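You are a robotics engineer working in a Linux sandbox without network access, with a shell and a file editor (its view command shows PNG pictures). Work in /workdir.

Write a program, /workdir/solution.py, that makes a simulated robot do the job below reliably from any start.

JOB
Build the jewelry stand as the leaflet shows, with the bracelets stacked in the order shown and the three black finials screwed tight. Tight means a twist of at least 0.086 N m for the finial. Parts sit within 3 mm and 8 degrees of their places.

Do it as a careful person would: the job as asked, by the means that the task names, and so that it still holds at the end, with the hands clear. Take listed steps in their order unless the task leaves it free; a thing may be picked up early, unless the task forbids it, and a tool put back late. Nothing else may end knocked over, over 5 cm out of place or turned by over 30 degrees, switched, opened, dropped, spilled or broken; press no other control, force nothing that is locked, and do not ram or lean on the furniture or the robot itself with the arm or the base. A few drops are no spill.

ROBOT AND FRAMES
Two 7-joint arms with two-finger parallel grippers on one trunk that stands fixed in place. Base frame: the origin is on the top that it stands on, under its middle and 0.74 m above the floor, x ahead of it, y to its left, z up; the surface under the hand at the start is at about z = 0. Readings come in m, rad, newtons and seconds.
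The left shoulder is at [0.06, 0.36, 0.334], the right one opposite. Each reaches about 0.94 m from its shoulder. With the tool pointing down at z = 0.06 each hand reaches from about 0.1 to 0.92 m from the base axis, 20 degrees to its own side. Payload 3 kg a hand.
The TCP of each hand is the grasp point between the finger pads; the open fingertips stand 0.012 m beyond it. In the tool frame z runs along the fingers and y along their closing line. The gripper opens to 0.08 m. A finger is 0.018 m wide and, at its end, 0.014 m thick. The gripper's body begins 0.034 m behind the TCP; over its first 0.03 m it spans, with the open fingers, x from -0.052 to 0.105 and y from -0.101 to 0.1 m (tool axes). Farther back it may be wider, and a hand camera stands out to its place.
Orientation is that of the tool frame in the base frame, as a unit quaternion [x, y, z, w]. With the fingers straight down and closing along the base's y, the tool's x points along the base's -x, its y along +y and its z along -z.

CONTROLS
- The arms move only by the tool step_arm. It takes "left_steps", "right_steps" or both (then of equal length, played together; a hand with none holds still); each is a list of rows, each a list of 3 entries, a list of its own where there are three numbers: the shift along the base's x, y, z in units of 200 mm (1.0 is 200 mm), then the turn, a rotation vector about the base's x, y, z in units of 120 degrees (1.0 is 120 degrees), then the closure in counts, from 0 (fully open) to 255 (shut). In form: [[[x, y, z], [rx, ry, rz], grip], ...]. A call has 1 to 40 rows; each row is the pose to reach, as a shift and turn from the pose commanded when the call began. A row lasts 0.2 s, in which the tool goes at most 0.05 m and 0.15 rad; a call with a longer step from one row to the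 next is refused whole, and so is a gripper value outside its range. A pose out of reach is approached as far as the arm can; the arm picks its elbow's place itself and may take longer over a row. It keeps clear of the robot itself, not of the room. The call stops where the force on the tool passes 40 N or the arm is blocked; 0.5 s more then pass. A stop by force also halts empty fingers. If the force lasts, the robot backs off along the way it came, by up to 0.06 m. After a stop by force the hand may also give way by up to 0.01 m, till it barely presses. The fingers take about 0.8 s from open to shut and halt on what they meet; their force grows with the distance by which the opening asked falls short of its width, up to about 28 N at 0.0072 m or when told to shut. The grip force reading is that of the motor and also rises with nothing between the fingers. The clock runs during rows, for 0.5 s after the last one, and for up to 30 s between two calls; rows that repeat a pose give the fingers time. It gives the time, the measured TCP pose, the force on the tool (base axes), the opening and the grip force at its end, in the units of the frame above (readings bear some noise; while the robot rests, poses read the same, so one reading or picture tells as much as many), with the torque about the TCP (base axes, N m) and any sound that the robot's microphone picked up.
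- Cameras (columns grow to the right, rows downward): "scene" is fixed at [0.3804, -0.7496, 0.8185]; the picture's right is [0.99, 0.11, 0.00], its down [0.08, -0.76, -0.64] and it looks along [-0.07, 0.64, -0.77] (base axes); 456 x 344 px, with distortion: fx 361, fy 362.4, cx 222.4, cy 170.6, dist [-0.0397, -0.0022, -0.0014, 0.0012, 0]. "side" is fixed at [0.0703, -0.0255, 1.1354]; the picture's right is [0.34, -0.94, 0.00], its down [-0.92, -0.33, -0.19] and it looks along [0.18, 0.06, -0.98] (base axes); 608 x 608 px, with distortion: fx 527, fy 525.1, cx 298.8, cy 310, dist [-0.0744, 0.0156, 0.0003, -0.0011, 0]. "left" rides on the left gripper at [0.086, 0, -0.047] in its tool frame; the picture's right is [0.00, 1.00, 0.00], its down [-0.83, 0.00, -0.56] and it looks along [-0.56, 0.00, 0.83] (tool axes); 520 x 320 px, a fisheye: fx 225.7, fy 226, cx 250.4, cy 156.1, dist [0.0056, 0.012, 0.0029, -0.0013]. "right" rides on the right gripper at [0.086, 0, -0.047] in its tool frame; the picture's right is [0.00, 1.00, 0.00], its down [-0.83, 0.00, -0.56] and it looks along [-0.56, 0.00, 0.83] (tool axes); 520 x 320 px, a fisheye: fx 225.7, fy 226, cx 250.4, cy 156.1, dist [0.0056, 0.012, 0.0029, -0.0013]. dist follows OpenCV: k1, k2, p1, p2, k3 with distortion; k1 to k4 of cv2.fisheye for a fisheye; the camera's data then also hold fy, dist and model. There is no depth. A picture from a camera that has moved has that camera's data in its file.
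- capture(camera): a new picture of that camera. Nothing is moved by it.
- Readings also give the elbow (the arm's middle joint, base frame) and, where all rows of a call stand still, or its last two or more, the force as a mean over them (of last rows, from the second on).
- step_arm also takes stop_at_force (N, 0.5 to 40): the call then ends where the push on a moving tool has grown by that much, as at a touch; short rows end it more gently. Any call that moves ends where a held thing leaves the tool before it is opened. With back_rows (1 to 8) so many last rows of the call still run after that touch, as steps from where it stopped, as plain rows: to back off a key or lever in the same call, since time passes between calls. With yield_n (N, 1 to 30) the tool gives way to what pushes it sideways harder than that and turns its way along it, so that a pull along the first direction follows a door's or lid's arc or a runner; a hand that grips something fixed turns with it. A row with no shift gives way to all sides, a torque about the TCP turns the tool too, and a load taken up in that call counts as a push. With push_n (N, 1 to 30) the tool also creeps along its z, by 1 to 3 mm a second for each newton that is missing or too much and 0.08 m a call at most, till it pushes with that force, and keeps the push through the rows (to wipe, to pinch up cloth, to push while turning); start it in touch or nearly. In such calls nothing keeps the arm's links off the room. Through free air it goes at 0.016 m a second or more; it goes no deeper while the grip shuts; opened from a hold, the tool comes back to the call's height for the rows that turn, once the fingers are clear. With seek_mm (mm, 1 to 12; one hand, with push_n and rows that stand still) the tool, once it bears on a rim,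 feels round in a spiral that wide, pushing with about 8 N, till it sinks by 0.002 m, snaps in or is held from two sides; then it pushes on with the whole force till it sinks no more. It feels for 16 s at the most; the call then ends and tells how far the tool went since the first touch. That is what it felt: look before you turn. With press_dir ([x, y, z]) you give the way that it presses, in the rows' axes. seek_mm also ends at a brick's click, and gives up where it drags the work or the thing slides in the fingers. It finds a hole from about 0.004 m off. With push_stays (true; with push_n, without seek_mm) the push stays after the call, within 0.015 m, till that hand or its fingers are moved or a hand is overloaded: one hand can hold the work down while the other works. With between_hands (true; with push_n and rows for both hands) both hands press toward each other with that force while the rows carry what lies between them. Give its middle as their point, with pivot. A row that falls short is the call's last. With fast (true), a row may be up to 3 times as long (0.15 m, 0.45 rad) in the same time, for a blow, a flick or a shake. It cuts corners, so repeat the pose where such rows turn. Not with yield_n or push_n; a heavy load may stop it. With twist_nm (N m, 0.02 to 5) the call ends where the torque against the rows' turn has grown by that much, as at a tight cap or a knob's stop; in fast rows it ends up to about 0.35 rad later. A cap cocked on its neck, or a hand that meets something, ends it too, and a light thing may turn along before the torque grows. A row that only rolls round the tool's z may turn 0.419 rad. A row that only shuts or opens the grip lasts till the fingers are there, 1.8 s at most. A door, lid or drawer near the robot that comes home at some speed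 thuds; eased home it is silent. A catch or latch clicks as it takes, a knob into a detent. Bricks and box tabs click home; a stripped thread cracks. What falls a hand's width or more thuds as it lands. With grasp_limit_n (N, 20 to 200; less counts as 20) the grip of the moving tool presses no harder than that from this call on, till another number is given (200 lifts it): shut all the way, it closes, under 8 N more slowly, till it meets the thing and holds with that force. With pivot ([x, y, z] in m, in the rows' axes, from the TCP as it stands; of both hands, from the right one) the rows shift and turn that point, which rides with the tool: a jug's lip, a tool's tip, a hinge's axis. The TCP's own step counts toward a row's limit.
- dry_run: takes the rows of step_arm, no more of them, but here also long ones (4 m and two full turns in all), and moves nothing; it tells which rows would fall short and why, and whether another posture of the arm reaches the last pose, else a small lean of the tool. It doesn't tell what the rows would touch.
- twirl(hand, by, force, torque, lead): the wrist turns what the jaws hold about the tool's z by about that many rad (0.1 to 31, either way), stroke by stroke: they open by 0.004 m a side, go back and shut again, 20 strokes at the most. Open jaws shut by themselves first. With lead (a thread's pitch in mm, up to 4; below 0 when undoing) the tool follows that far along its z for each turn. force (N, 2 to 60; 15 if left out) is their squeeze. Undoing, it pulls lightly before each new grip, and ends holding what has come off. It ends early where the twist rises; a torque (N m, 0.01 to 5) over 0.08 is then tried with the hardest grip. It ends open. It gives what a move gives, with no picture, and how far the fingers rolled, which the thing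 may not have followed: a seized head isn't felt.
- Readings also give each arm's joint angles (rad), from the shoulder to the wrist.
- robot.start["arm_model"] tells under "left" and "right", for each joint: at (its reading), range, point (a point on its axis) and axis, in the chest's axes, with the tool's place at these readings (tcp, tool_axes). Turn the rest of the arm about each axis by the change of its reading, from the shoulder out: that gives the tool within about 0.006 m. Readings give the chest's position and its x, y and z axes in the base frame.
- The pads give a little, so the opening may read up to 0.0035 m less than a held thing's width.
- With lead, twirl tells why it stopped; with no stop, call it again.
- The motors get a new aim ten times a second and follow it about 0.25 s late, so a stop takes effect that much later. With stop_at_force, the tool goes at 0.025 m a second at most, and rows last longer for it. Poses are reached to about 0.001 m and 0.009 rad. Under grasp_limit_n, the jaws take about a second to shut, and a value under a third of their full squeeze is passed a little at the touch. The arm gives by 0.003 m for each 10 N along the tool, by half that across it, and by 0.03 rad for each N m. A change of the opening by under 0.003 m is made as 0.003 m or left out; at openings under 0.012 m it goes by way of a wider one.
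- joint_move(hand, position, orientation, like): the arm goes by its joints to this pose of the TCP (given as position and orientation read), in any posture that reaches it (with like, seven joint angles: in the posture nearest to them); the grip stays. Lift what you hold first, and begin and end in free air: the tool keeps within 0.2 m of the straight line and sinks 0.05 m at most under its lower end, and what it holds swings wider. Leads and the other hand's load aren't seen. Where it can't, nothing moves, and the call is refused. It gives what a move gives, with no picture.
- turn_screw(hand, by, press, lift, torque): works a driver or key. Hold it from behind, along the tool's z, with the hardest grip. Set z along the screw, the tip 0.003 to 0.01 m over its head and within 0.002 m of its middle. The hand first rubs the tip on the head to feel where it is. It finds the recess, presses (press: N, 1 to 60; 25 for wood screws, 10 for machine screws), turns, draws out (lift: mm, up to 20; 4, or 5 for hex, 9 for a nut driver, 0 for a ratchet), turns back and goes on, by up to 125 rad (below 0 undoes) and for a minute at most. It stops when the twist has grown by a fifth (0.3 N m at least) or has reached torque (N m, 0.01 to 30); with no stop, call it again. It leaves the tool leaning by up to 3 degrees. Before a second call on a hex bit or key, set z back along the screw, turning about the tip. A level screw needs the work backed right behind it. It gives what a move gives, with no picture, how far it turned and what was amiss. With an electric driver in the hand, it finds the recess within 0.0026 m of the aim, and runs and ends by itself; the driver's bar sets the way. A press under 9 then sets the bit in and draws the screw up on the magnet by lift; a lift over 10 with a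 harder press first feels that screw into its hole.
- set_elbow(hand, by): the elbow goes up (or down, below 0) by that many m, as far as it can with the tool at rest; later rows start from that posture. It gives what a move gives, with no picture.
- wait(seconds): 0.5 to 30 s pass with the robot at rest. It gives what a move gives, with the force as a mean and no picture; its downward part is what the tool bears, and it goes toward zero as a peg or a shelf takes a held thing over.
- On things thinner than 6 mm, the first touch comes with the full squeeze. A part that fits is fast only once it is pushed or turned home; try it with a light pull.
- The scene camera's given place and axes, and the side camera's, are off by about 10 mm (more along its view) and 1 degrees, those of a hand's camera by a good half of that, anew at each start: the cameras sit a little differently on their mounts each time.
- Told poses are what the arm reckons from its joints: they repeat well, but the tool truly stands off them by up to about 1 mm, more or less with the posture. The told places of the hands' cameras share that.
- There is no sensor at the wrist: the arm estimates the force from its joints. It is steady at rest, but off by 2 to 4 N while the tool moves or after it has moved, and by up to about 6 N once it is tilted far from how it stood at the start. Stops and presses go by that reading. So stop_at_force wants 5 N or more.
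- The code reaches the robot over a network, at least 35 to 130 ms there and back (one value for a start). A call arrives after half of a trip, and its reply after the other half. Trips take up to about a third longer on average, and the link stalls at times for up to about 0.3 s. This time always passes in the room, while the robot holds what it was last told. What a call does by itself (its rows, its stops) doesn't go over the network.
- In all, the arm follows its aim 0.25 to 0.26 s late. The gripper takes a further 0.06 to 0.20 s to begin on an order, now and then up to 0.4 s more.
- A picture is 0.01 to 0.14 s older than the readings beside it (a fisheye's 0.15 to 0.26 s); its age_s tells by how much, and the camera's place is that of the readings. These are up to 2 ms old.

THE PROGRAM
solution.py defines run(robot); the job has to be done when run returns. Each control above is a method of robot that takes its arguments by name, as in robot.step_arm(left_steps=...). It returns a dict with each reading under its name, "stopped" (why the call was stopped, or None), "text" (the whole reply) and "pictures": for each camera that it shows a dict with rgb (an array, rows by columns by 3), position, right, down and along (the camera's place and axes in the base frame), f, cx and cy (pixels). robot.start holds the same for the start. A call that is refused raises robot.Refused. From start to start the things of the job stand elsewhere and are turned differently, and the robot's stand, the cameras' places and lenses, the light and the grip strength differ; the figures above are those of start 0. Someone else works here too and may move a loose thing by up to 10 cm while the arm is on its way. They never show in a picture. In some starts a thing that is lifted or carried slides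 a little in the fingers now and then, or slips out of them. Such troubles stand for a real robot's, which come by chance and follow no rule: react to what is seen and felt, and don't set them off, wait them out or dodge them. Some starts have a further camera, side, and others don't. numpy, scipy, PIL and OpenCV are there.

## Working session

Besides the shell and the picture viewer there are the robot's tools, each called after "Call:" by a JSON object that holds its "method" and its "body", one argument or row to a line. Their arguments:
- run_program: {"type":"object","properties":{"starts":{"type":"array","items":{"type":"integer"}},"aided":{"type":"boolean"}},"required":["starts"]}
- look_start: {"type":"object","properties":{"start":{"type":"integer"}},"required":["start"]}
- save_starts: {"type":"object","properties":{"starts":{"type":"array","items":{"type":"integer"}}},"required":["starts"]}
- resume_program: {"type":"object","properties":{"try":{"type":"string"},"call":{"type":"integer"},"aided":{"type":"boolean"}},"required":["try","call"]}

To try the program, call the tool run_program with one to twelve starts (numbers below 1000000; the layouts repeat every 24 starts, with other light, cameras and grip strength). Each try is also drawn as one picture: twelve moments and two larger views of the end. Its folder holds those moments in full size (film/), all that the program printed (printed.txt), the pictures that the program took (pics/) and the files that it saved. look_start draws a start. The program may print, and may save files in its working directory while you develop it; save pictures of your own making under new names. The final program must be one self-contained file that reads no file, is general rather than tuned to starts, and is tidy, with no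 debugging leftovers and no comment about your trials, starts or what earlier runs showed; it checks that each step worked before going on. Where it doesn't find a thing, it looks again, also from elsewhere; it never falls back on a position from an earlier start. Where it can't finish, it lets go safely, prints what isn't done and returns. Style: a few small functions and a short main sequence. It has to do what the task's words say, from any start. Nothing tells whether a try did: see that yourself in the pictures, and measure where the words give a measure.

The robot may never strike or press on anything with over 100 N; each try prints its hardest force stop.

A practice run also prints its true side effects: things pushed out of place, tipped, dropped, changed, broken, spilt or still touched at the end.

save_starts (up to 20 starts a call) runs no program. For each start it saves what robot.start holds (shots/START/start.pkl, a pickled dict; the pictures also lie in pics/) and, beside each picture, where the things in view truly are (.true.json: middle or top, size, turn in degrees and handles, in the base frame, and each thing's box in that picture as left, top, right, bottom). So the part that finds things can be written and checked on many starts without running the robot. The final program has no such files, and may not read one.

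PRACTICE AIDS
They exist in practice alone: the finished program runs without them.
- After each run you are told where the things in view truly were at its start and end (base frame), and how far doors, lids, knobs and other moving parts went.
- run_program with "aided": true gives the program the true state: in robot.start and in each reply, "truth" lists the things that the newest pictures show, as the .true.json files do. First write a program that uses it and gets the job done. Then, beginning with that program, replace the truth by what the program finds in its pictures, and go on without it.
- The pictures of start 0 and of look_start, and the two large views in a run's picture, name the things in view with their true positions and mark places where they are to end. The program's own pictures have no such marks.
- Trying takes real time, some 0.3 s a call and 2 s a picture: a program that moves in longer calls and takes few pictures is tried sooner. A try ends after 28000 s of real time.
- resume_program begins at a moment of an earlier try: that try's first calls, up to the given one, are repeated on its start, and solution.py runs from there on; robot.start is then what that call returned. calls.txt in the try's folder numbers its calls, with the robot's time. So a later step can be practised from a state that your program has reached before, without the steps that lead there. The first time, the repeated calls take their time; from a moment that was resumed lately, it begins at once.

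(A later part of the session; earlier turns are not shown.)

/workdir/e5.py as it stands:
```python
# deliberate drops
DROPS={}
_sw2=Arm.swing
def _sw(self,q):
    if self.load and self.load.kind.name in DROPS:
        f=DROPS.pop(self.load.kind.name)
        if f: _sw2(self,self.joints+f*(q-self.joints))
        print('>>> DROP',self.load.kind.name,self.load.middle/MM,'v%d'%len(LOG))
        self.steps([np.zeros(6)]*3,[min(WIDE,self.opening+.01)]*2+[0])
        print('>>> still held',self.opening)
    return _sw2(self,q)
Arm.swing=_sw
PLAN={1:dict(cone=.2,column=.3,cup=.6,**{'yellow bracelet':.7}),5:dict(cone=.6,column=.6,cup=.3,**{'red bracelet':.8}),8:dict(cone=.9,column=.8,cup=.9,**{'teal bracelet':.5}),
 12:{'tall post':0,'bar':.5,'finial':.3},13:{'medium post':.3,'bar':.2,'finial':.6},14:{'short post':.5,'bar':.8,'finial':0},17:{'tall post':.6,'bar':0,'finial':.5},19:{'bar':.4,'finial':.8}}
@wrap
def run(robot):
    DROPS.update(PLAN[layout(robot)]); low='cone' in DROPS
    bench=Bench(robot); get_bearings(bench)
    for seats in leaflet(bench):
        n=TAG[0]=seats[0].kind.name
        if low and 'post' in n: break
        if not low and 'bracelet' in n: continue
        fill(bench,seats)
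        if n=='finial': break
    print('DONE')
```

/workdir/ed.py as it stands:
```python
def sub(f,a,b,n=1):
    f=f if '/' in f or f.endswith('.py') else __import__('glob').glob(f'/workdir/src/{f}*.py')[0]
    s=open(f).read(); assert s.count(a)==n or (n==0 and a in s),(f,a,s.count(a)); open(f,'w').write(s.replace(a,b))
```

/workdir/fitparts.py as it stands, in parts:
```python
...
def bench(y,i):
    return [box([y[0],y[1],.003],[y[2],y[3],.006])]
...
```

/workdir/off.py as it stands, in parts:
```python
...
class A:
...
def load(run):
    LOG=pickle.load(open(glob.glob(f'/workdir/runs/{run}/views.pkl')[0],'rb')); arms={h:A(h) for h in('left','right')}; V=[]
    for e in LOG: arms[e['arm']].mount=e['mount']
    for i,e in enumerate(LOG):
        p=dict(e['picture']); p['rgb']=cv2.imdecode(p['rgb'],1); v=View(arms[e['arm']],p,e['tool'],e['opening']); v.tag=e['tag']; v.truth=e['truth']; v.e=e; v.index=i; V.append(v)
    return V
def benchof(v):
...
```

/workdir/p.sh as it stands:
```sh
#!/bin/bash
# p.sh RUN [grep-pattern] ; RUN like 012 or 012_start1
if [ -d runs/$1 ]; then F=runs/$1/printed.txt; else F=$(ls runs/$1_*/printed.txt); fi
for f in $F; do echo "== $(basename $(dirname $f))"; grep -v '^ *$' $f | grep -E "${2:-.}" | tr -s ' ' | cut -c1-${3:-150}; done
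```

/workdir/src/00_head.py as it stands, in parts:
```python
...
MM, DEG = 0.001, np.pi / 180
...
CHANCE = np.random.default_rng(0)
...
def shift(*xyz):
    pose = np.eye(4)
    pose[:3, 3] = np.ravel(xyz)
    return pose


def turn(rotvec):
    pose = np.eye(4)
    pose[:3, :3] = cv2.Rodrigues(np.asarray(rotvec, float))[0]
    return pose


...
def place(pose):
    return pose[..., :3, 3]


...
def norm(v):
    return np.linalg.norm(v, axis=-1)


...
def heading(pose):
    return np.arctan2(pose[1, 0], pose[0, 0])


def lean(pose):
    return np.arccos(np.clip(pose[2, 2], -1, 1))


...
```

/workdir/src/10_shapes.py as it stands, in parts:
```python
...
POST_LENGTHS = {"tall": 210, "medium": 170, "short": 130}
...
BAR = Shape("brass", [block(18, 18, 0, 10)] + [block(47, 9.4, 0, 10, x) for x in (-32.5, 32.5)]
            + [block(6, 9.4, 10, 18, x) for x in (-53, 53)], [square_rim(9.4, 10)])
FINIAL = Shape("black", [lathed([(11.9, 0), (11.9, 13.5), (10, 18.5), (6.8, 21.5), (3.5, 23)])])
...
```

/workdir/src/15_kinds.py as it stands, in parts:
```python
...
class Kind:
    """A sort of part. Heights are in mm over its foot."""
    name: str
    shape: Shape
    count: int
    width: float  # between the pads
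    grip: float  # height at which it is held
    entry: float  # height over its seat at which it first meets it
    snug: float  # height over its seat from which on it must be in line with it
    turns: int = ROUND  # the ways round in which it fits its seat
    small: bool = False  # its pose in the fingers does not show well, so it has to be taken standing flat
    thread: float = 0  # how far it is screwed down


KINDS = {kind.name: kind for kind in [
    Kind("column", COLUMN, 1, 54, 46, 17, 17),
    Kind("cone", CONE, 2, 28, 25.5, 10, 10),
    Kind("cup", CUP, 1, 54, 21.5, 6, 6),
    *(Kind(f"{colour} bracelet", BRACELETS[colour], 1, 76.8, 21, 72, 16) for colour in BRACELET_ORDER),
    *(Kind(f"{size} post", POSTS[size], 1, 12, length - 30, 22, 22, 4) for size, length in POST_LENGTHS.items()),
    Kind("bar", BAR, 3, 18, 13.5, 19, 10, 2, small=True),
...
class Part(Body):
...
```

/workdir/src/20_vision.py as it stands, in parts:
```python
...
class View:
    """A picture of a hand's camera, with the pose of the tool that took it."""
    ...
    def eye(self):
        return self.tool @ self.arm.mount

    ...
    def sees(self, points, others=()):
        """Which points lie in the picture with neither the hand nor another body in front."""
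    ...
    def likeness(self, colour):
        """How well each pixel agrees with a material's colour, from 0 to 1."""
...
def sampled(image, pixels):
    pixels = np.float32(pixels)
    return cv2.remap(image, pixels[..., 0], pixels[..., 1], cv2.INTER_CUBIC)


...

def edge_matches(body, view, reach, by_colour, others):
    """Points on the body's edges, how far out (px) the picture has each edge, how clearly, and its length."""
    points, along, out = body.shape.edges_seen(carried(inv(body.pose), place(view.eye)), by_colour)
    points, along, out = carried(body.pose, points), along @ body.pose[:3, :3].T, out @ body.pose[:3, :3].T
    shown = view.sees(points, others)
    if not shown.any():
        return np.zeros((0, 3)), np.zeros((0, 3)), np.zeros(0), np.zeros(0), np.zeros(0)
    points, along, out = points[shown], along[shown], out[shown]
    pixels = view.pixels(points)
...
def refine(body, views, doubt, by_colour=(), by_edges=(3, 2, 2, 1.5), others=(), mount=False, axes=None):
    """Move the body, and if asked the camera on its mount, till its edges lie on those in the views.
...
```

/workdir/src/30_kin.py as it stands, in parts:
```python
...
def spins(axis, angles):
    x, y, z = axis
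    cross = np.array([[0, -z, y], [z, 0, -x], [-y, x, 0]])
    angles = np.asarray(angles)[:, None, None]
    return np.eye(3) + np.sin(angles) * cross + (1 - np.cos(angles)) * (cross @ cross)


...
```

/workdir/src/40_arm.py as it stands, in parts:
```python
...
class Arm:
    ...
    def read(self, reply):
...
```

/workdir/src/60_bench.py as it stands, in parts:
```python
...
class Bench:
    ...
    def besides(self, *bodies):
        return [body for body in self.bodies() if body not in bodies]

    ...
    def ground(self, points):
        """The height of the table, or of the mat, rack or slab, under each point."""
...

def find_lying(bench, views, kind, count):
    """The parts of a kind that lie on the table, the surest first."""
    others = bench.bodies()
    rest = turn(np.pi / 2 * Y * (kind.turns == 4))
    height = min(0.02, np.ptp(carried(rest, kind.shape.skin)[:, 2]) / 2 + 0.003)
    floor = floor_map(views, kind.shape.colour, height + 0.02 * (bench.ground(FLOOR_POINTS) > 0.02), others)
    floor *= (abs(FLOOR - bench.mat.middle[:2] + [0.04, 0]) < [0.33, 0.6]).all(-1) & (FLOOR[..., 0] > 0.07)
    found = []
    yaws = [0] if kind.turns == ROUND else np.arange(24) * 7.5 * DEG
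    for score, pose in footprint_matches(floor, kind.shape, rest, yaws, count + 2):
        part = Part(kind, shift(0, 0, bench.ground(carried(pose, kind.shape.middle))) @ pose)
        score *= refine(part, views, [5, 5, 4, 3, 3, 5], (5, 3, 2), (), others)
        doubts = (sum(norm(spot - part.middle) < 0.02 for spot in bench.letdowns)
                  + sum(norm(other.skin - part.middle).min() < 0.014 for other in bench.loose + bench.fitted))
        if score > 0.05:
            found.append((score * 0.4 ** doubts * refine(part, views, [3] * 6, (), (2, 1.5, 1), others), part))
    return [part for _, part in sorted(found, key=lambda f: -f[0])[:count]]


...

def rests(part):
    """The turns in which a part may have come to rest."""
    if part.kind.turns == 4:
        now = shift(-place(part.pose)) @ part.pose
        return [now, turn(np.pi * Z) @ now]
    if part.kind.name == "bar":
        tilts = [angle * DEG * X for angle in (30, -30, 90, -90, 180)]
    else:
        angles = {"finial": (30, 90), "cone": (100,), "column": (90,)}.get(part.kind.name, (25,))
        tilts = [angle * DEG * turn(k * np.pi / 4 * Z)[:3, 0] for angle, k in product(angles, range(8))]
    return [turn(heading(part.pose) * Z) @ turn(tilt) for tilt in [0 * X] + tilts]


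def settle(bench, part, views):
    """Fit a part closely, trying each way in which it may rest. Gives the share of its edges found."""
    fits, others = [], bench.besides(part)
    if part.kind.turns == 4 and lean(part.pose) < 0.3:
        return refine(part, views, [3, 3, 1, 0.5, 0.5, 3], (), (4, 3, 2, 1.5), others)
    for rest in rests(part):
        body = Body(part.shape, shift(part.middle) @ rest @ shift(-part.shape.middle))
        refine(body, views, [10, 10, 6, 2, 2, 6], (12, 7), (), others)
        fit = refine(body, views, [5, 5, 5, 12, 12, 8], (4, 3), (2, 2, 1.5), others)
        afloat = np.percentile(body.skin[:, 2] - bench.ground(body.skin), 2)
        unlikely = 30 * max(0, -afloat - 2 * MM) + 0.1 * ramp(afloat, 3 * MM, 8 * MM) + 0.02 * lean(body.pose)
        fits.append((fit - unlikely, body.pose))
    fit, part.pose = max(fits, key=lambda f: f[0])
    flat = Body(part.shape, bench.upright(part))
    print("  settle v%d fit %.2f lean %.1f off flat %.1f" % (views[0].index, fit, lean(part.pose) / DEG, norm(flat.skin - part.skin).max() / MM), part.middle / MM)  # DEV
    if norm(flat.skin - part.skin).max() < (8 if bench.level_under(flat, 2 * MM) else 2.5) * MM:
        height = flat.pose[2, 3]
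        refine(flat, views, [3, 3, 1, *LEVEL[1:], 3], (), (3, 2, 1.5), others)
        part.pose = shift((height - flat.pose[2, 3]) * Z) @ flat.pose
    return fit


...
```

View /tmp/a.png

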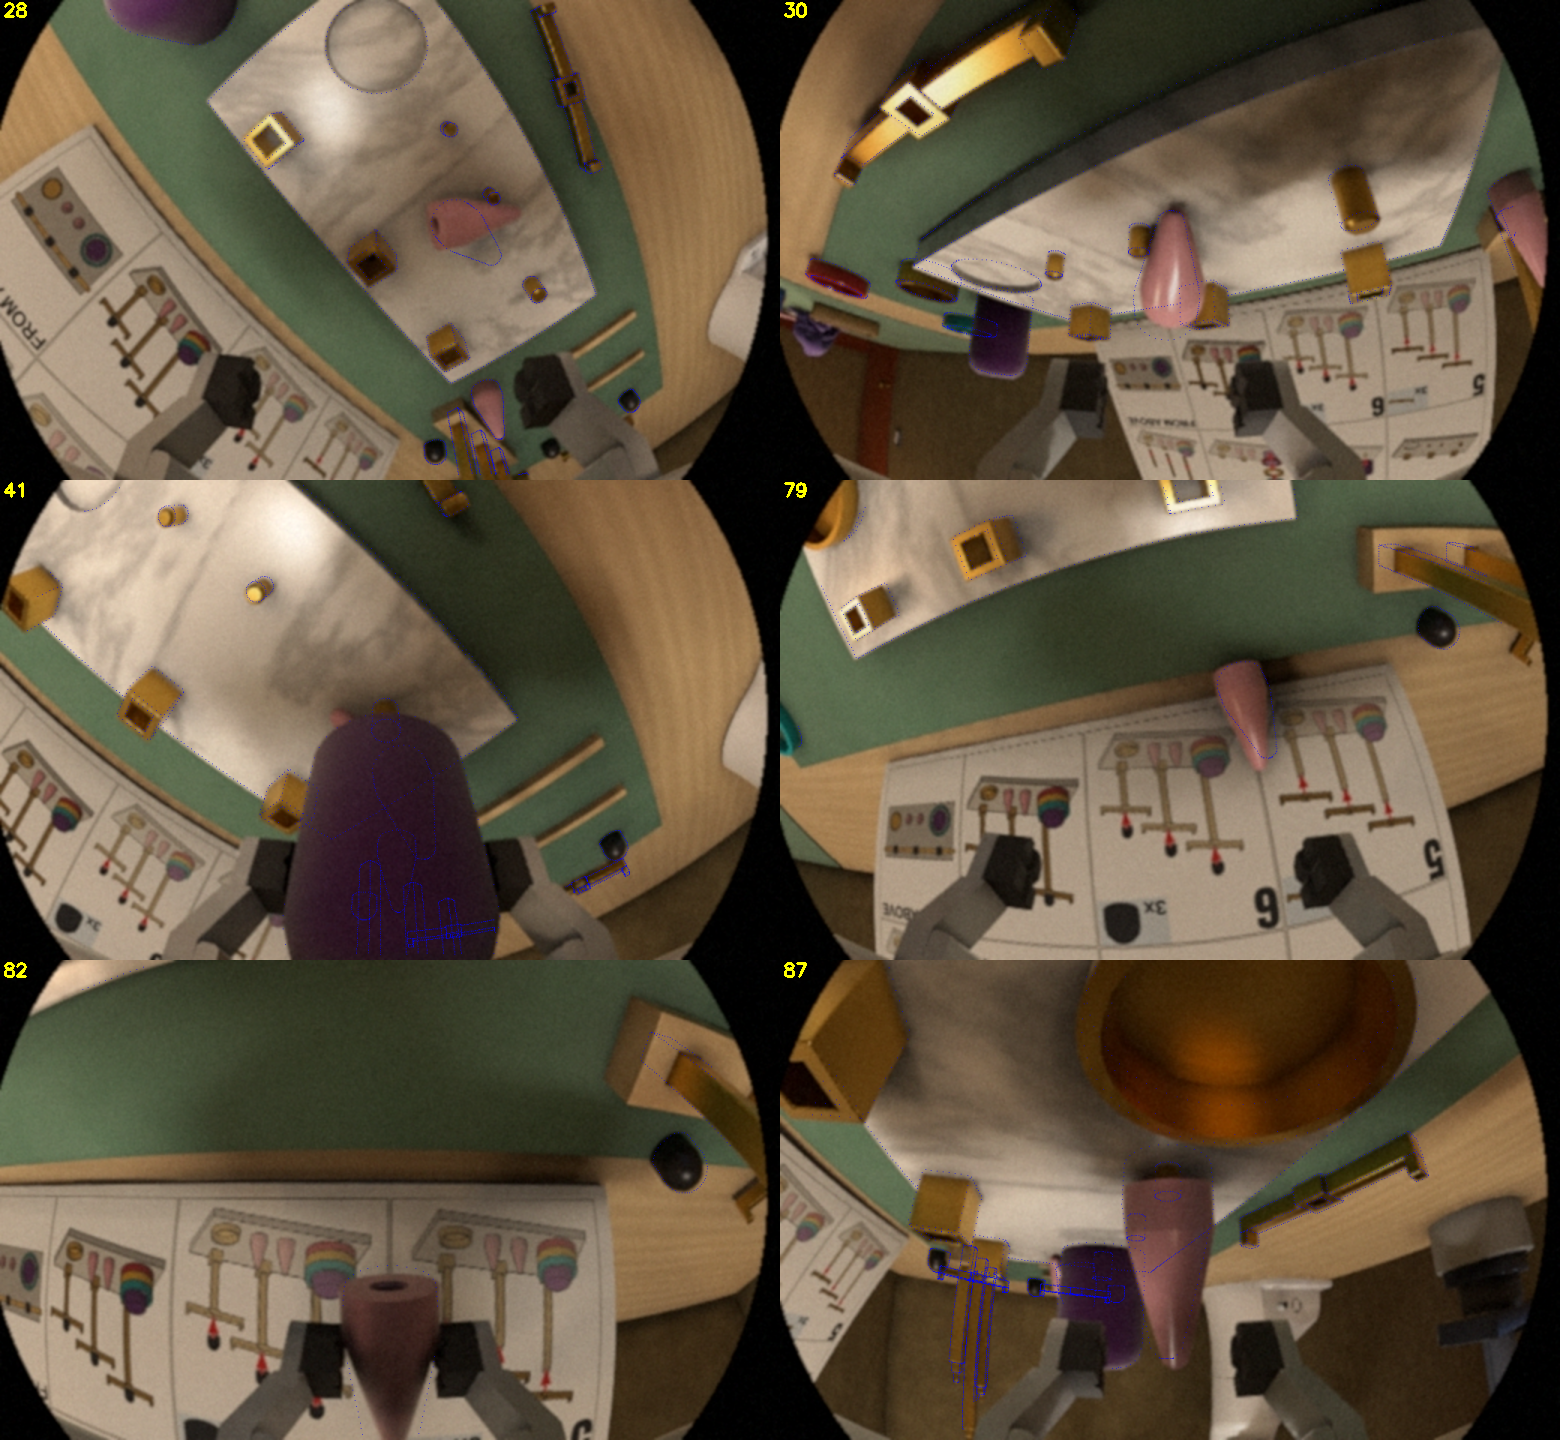

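```bash
cd /workdir
cat > st.py <<'E'
# st.py build | eval : settle cases with truth
from h1 import *
import os,copy
if sys.argv[1]=='build':
    out=[]
    for d in sorted(glob.glob('runs/0[123]*_start*')):
        if not os.path.exists(d+'/views.pkl') or int(d[5:8])<17: continue
        L=pickle.load(open(d+'/views.pkl','rb'))
        if not L or not L[0]['truth']: continue
        P=[l for l in open(d+'/printed.txt') if '##' not in l]
        for k,l in enumerate(P):
            m=re.match(r'\s+settle v(\d+)',l); h=re.match(r'([a-z ]+) (left|right) \[(.*)\]',P[k-1])
            if not(m and h): continue
            i=int(m[1]); kind=KINDS[h[1]]; c=np.array(h[3].split(),float)*MM
            if kind.small: continue
            E=L[i:i+2]; j=min((j for j,b in enumerate(E[0]['bodies']) if b[0]==kind.name),key=lambda j:norm(Part(kind,E[0]['bodies'][j][1]).middle-c))
            T=[t for t in E[0]['truth'] if norm(np.array(t['centre'])-c)<.045 and t['name'].split()[-1]==kind.name.split()[-1]]
            if T and (T[0]['tilt']>10 or CHANCE.random()<.15): out.append((d[5:],i,E,j,min(T,key=lambda t:norm(np.array(t['centre'])-c))))
    pickle.dump(out,open('/tmp/settle.pkl','wb')); print(len(out))
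def cases():
    for run,i,E,j,t in pickle.load(open('/tmp/settle.pkl','rb')):
        V=[]
        for e in E:
            a=A(e['arm']); a.mount=e['mount']; p=dict(e['picture']); p['rgb']=cv2.imdecode(p['rgb'],1); v=View(a,p,e['tool'],e['opening']); v.e=e; v.index=i; V.append(v)
        b=benchof(V[0]); part=next(p for p in b.loose if p.pose is E[0]['bodies'][j][1])
        yield run,i,V,b,part,t
if sys.argv[1]=='eval':
    import io,contextlib; n=0; t0=time.time(); good=[]
    for run,i,V,b,part,t in cases():
        if len(sys.argv)>2 and sys.argv[2] not in part.kind.name: continue
        d0=norm(part.middle-t['centre'])/MM
        with contextlib.redirect_stdout(io.StringIO()): f=settle(b,part,V)
        e=norm(part.middle-t['centre'])/MM; dl=lean(part.pose)/DEG-t['tilt']; n+=1
        if t['tilt']>20 or e>3 or abs(dl)>7: print(run,i,part.kind.name,'tilt',t['tilt'],'d0 %.0f fit %.2f err %.1f lean err %.0f'%(d0,f,e,dl),'BAD'*int(e>4 or abs(dl)>8))
        else: good.append(f)
    print(n,np.percentile(good,[0,10,50]).round(2).tolist(),'%.1f s each'%((time.time()-t0)/n))
E
python3 st.py build && python3 st.py eval
```

```text
74
023_start1 81 cup tilt 27 d0 8 fit 0.82 err 1.3 lean err -0 
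023_start1 89 cup tilt 27 d0 8 fit 0.79 err 1.2 lean err -0 
023_start1 97 cup tilt 27 d0 9 fit 0.83 err 1.0 lean err -0 
023_start1 105 cup tilt 27 d0 9 fit 0.85 err 0.7 lean err -0 
023_start13 63 medium post tilt 89 d0 8 fit 0.56 err 3.0 lean err -1 
023_start5 64 column tilt 90 d0 20 fit 0.73 err 0.9 lean err 1 
023_start5 69 column tilt 90 d0 33 fit 0.58 err 3.1 lean err 4 
023_start5 81 cup tilt 180 d0 2 fit 0.64 err 0.7 lean err -180 BAD
029_start6 55 red bracelet tilt 0 d0 1 fit 0.51 err 3.7 lean err 0 
032_start55 28 cone tilt 103 d0 28 fit 0.54 err 4.5 lean err 6 BAD
032_start55 79 cone tilt 44 d0 14 fit 0.49 err 12.0 lean err -44 BAD
032_start55 88 cone tilt 103 d0 27 fit 0.68 err 28.4 lean err -103 BAD
032_start55 102 cone tilt 103 d0 26 fit 0.77 err 1.9 lean err 1 
032_start55 113 cone tilt 103 d0 9 fit 0.73 err 1.5 lean err 0 
032_start55 118 cone tilt 103 d0 38 fit 0.35 err 24.6 lean err -103 BAD
032_start55 126 cone tilt 103 d0 24 fit 0.73 err 1.1 lean err 1 
032_start55 131 cone tilt 103 d0 18 fit 0.30 err 11.5 lean err -8 BAD
032_start55 139 cone tilt 103 d0 29 fit 0.32 err 24.9 lean err -103 BAD
032_start55 147 cone tilt 103 d0 29 fit 0.75 err 0.6 lean err 2 
74 [0.51, 0.62, 0.79] 0.5 s each
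```

```bash
cd /workdir; python3 - <<'E'
import glob,re,collections,numpy as np
S=collections.defaultdict(list);H=collections.defaultdict(list);Pk=collections.defaultdict(list);T=collections.defaultdict(list)
for f in sorted(glob.glob('runs/02[4679]_*/printed.txt')):
    cur=None
    for l in open(f):
        if '##' in l: continue
        m=re.match(r'([a-z ]+) (left|right) \[',l)
        if m: cur=m[1].split()[-1]
        w=l.split()
        if 'seated v' in l: S[cur].append(float(w[3])); Pk[cur].append(pk)
        if '  hold v' in l: H[cur].append(float(w[3]))
        if '  settle v' in l: T[cur].append(float(w[3]))
        if 'peck left' in l: pk=float(w[2])
for n,D in(('seated',S),('hold',H),('settle',T)):
    for k,v in D.items(): print(n,k,len(v),sorted(v)[:6],np.median(v))
for k,v in Pk.items(): print('left',k,sorted(v)[-5:])
E
./p.sh 023 'DROP.*post|Trying|Not done|DONE|^(tall|medium|short)' 110 | sed -n '/start12/,/start19/p' | head -50
```

```text
seated cone 80 [0.42, 0.47, 0.49, 0.49, 0.5, 0.5] 0.63
seated column 40 [0.32, 0.38, 0.41, 0.42, 0.45, 0.46] 0.52
seated cup 40 [0.45, 0.49, 0.51, 0.51, 0.52, 0.52] 0.605
seated bracelet 117 [0.18, 0.19, 0.19, 0.2, 0.2, 0.22] 0.36
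seated post 117 [0.16, 0.16, 0.17, 0.17, 0.18, 0.19] 0.26
seated bar 117 [0.08, 0.11, 0.12, 0.15, 0.15, 0.17] 0.28
hold cone 162 [0.57, 0.6, 0.61, 0.64, 0.64, 0.64] 0.89
hold column 81 [0.23, 0.51, 0.8, 0.8, 0.81, 0.81] 0.88
hold cup 81 [0.75, 0.77, 0.8, 0.81, 0.82, 0.82] 0.89
hold bracelet 321 [0.52, 0.53, 0.57, 0.57, 0.58, 0.58] 0.8
hold post 235 [0.58, 0.6, 0.61, 0.61, 0.61, 0.62] 0.73
settle cone 82 [0.72, 0.73, 0.75, 0.75, 0.75, 0.76] 0.87
settle column 43 [0.04, 0.43, 0.57, 0.71, 0.71, 0.73] 0.82
settle cup 43 [0.55, 0.57, 0.58, 0.61, 0.62, 0.63] 0.81
settle bracelet 171 [0.1, 0.5, 0.51, 0.54, 0.56, 0.58] 0.77
settle bar 210 [0.31, 0.4, 0.42, 0.45, 0.46, 0.48] 0.63
settle finial 156 [0.16, 0.37, 0.4, 0.4, 0.42, 0.46] 0.715
left cone [1.3, 1.3, 1.4, 1.5, 1.7]
left column [1.1, 1.1, 1.4, 9.6, 33.3]
left cup [1.2, 1.2, 3.0, 3.9, 4.3]
left bracelet [1.8, 1.8, 1.9, 2.2, 2.7]
left post [0.2, 0.2, 0.3, 0.3, 0.4]
left bar [1.4, 1.4, 1.4, 1.8, 2.4]
== 023_start12
tall post left [439.48 205.48 111. ]
>>> DROP tall post [441.86 205.71 164.83] v50
Trying again: the tall post slipped out of the fingers.
tall post left [442.11 205.6 111.06]
medium post left [439.11 260.48 91. ]
short post right [439.86 150.48 71. ]
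Trying again: the bar slipped out of the fingers.
Trying again: the bar slipped out of the fingers.
== 023_start13
tall post left [439.54 305.12 111. ]
medium post left [439.08 360.12 91. ]
>>> DROP medium post [464.1 359.31 163.57] v57
Trying again: the medium post slipped out of the fingers.
medium post left [410.27 358.76 30.22]
Trying again: the seat of the medium post is not where it was.
Trying again: the seat of the medium post is not where it was.
Trying again: the seat of the medium post is not where it was.
Trying again: the seat of the medium post is not where it was.
Trying again: the seat of the medium post is not where it was.
Trying again: the seat of the medium post is not where it was.
Trying again: the seat of the medium post is not where it was.
Trying again: the seat of the medium post is not where it was.
Trying again: the seat of the medium post is not where it was.
Trying again: the seat of the medium post is not where it was.
== 023_start14
tall post left [442.16 305.1 111. ]
medium post left [442.05 360.1 91. ]
short post left [442.26 250.1 71. ]
>>> DROP short post [476.95 240.14 152.34] v64
Trying again: the short post slipped out of the fingers.
short post left [476.95 240.14 71.08]
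Trying again: the bar slipped out of the fingers.
Trying again: the bar has moved.
Trying again: the left arm cannot get there.
Trying again: the finial slipped out of the fingers.
DONE
== 023_start17
tall post left [440.12 305.69 111. ]
>>> DROP tall post [483.04 299.19 200.6 ] v50
Trying again: the tall post slipped out of the fingers.
tall post left [483.19 299.29 111.06]
medium post left [439.84 360.69 91. ]
short post left [440.4 250.69 71. ]
Trying again: the bar slipped out of the fingers.
Trying again: the finial slipped out of the fingers.
DONE
== 023_start19
```

```bash
cd /workdir; python3 - <<'E'
from ed import sub
sub('15','''    thread: float = 0  # how far it is screwed down
''','''    thread: float = 0  # how far it is screwed down
    topple: float = 0  # by how many degrees it can fall over, if it is taller than wide
''')
sub('15','''1, 54, 46, 17, 17),''','''1, 54, 46, 17, 17, topple=90),''')
sub('15','''2, 28, 25.5, 10, 10),''','''2, 28, 25.5, 10, 10, topple=103),''')
sub('15','''length - 30, 22, 22, 4) for size, length in POST_LENGTHS.items()),''','''length - 30, 22, 22, 4, topple=90)
      for size, length in POST_LENGTHS.items()),''')
sub('60','''def find_lying(bench, views, kind, count):''','''def hunt(bench, part, views):
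    """The pose near its present one in which a tall part, standing, leaning or lying, best covers its colour."""
    def rated(tries):
        tilts = tries[:, 3].clip(0, part.kind.topple * DEG)
        poses = np.tile(np.eye(4), (len(tries), 1, 1))
        poses[:, :3, :3], poses[:, :2, 3] = spins(Z, tries[:, 2]) @ spins(Y, tilts), tries[:, :2]
        skin, inside, outside = (probes * (1 + by * MM / probes.max(0)) @ poses[:, :3, :3].transpose(0, 2, 1)
                                 + place(poses)[:, None] for by in (0, -2, 7))
        poses[:, 2, 3] = (bench.ground(skin) - skin[..., 2]).max(1)
        inside, outside = (agreement(points + poses[:, 2:3, 3:] * Z, part.shape.colour, views, bench.besides(part))
                           for points in (inside, outside))
        scores = (inside ** 2).mean(1) - 0.7 * (outside ** 2).mean(1) - 0.03 * (tilts == tries[:, 3])
        return tries[np.argsort(-scores)], poses[scores.argmax()]

    probes = CHANCE.choice(part.shape.skin, 60) - part.shape.middle
    spots = CHANCE.normal(CHANCE.choice(part.skin, 20000), 0.02 + 0.3 * part.shape.radius)
    spots = spots[spots[:, 2] > bench.ground(spots)]
    spots = spots[np.argsort(-agreement(spots[None], part.shape.colour, views, bench.besides(part))[0])[:150]]
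    tries, pose = rated(np.c_[CHANCE.choice(spots[:, :2], 1200), CHANCE.uniform([0, -0.4], [2 * np.pi, 3], (1200, 2))])
    for count in (40, 20, 10, 5, 3):
        spread = np.multiply([0.008, 0.008, 0.4, 0.3], np.sqrt(count / 40))
        tries, pose = rated(np.r_[tries[:count], CHANCE.normal(CHANCE.choice(tries[:count], 300), spread)])
    return pose @ shift(-part.shape.middle)


def find_lying(bench, views, kind, count):''')
sub('20','''def edge_matches(''','''def agreement(points, colour, views, others):
    """For each of a table of points, how well the views that see it agree on a colour there."""
    total, weight = 0, 0.3
    for view in views:
        shown = view.sees(points.reshape(-1, 3), others).reshape(points.shape[:2])
        pixels = view.pixels(points.reshape(-1, 3)).reshape(*shown.shape, 2)
        total, weight = total + shown * sampled(view.likeness(colour), pixels), weight + shown
    return total / weight


def edge_matches(''')
s=open('src/60_bench.py').read()
a=s.index('def rests'); b=s.index('def settle')
s=s[:a]+'''def rests(part):
    """The turns in which a part may have come to rest."""
    now = shift(-place(part.pose)) @ part.pose
    if part.kind.turns == 4:
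        turns = [k * np.pi / 8 * Z for k in range(4)] if lean(now) < 0.3 else [0 * Y, np.pi * Y]
        return [now @ turn(by) for by in turns]
    if part.kind.topple:
        return [now]
    if part.shape is BAR:
        tilts = [angle * DEG * X for angle in (30, -30, 90, -90, 180)]
    else:
        angles = (30, 90) if part.shape is FINIAL else (25,)
        tilts = [angle * DEG * turn(k * np.pi / 4 * Z)[:3, 0] for angle, k in product(angles, range(8))]
    return [turn(heading(part.pose) * Z) @ turn(tilt) for tilt in [0 * X] + tilts]


'''+s[b:]
open('src/60_bench.py','w').write(s)
sub('60','''    if part.kind.turns == 4 and lean(part.pose) < 0.3:
        return refine(part, views, [3, 3, 1, 0.5, 0.5, 3], (), (4, 3, 2, 1.5), others)
''','''    if lean(part.pose) < 0.3 and bench.ground(place(part.pose)) > part.pose[2, 3] + 0.01 and part.kind.turns == 4:
        return refine(part, views, [3, 3, 1, 0.5, 0.5, 3], (), (4, 3, 2, 1.5), others)  # a post in the holder
    if part.kind.topple:
        part.pose = hunt(bench, part, views)
''')
E
for k in cone column post; do python3 st.py eval $k; done
```

```text
032_start55 28 cone tilt 103 d0 28 fit 0.66 err 1.2 lean err 1 
032_start55 79 cone tilt 44 d0 14 fit 0.48 err 12.0 lean err -44 BAD
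032_start55 88 cone tilt 103 d0 27 fit 0.75 err 0.9 lean err 1 
032_start55 102 cone tilt 103 d0 26 fit 0.73 err 0.6 lean err 1 
032_start55 113 cone tilt 103 d0 9 fit 0.73 err 1.5 lean err 0 
032_start55 118 cone tilt 103 d0 38 fit 0.64 err 0.9 lean err 1 
032_start55 126 cone tilt 103 d0 24 fit 0.72 err 1.2 lean err 1 
032_start55 131 cone tilt 103 d0 18 fit 0.67 err 0.5 lean err -0 
032_start55 139 cone tilt 103 d0 29 fit 0.65 err 0.7 lean err 2 
032_start55 147 cone tilt 103 d0 29 fit 0.71 err 0.6 lean err 2 
23 [0.7, 0.78, 0.89] 2.9 s each
023_start5 64 column tilt 90 d0 20 fit 0.32 err 8.4 lean err 4 BAD
023_start5 69 column tilt 90 d0 33 fit 0.81 err 1.2 lean err 0 
15 [0.64, 0.69, 0.79] 2.4 s each
023_start13 63 medium post tilt 89 d0 8 fit 0.56 err 3.2 lean err -0 Traceback (most recent call last):
  File "/workdir/st.py", line 36, in <module>
    print(n,np.percentile(good,[0,10,50]).round(2).tolist(),'%.1f s each'%((time.time()-t0)/n))
            ~~~~~~~~~~~~~^^^^^^^^^^^^^^^^
    return _quantile_unchecked(
        a, q, axis, out, overwrite_input, method, keepdims, weights)
    return _ureduce(a,
                    func=_quantile_ureduce_func,
    ...<5 lines>...
                    overwrite_input=overwrite_input,
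                    method=method)
    r = func(a, **kwargs)
    result = _quantile(arr,
                       quantiles=q,
    ...<2 lines>...
                       out=out,
                       weights=wgt)
    slices_having_nans = np.isnan(arr[-1, ...])
                                  ~~~^^^^^^^^^
IndexError: index -1 is out of bounds for axis 0 with size 0
```

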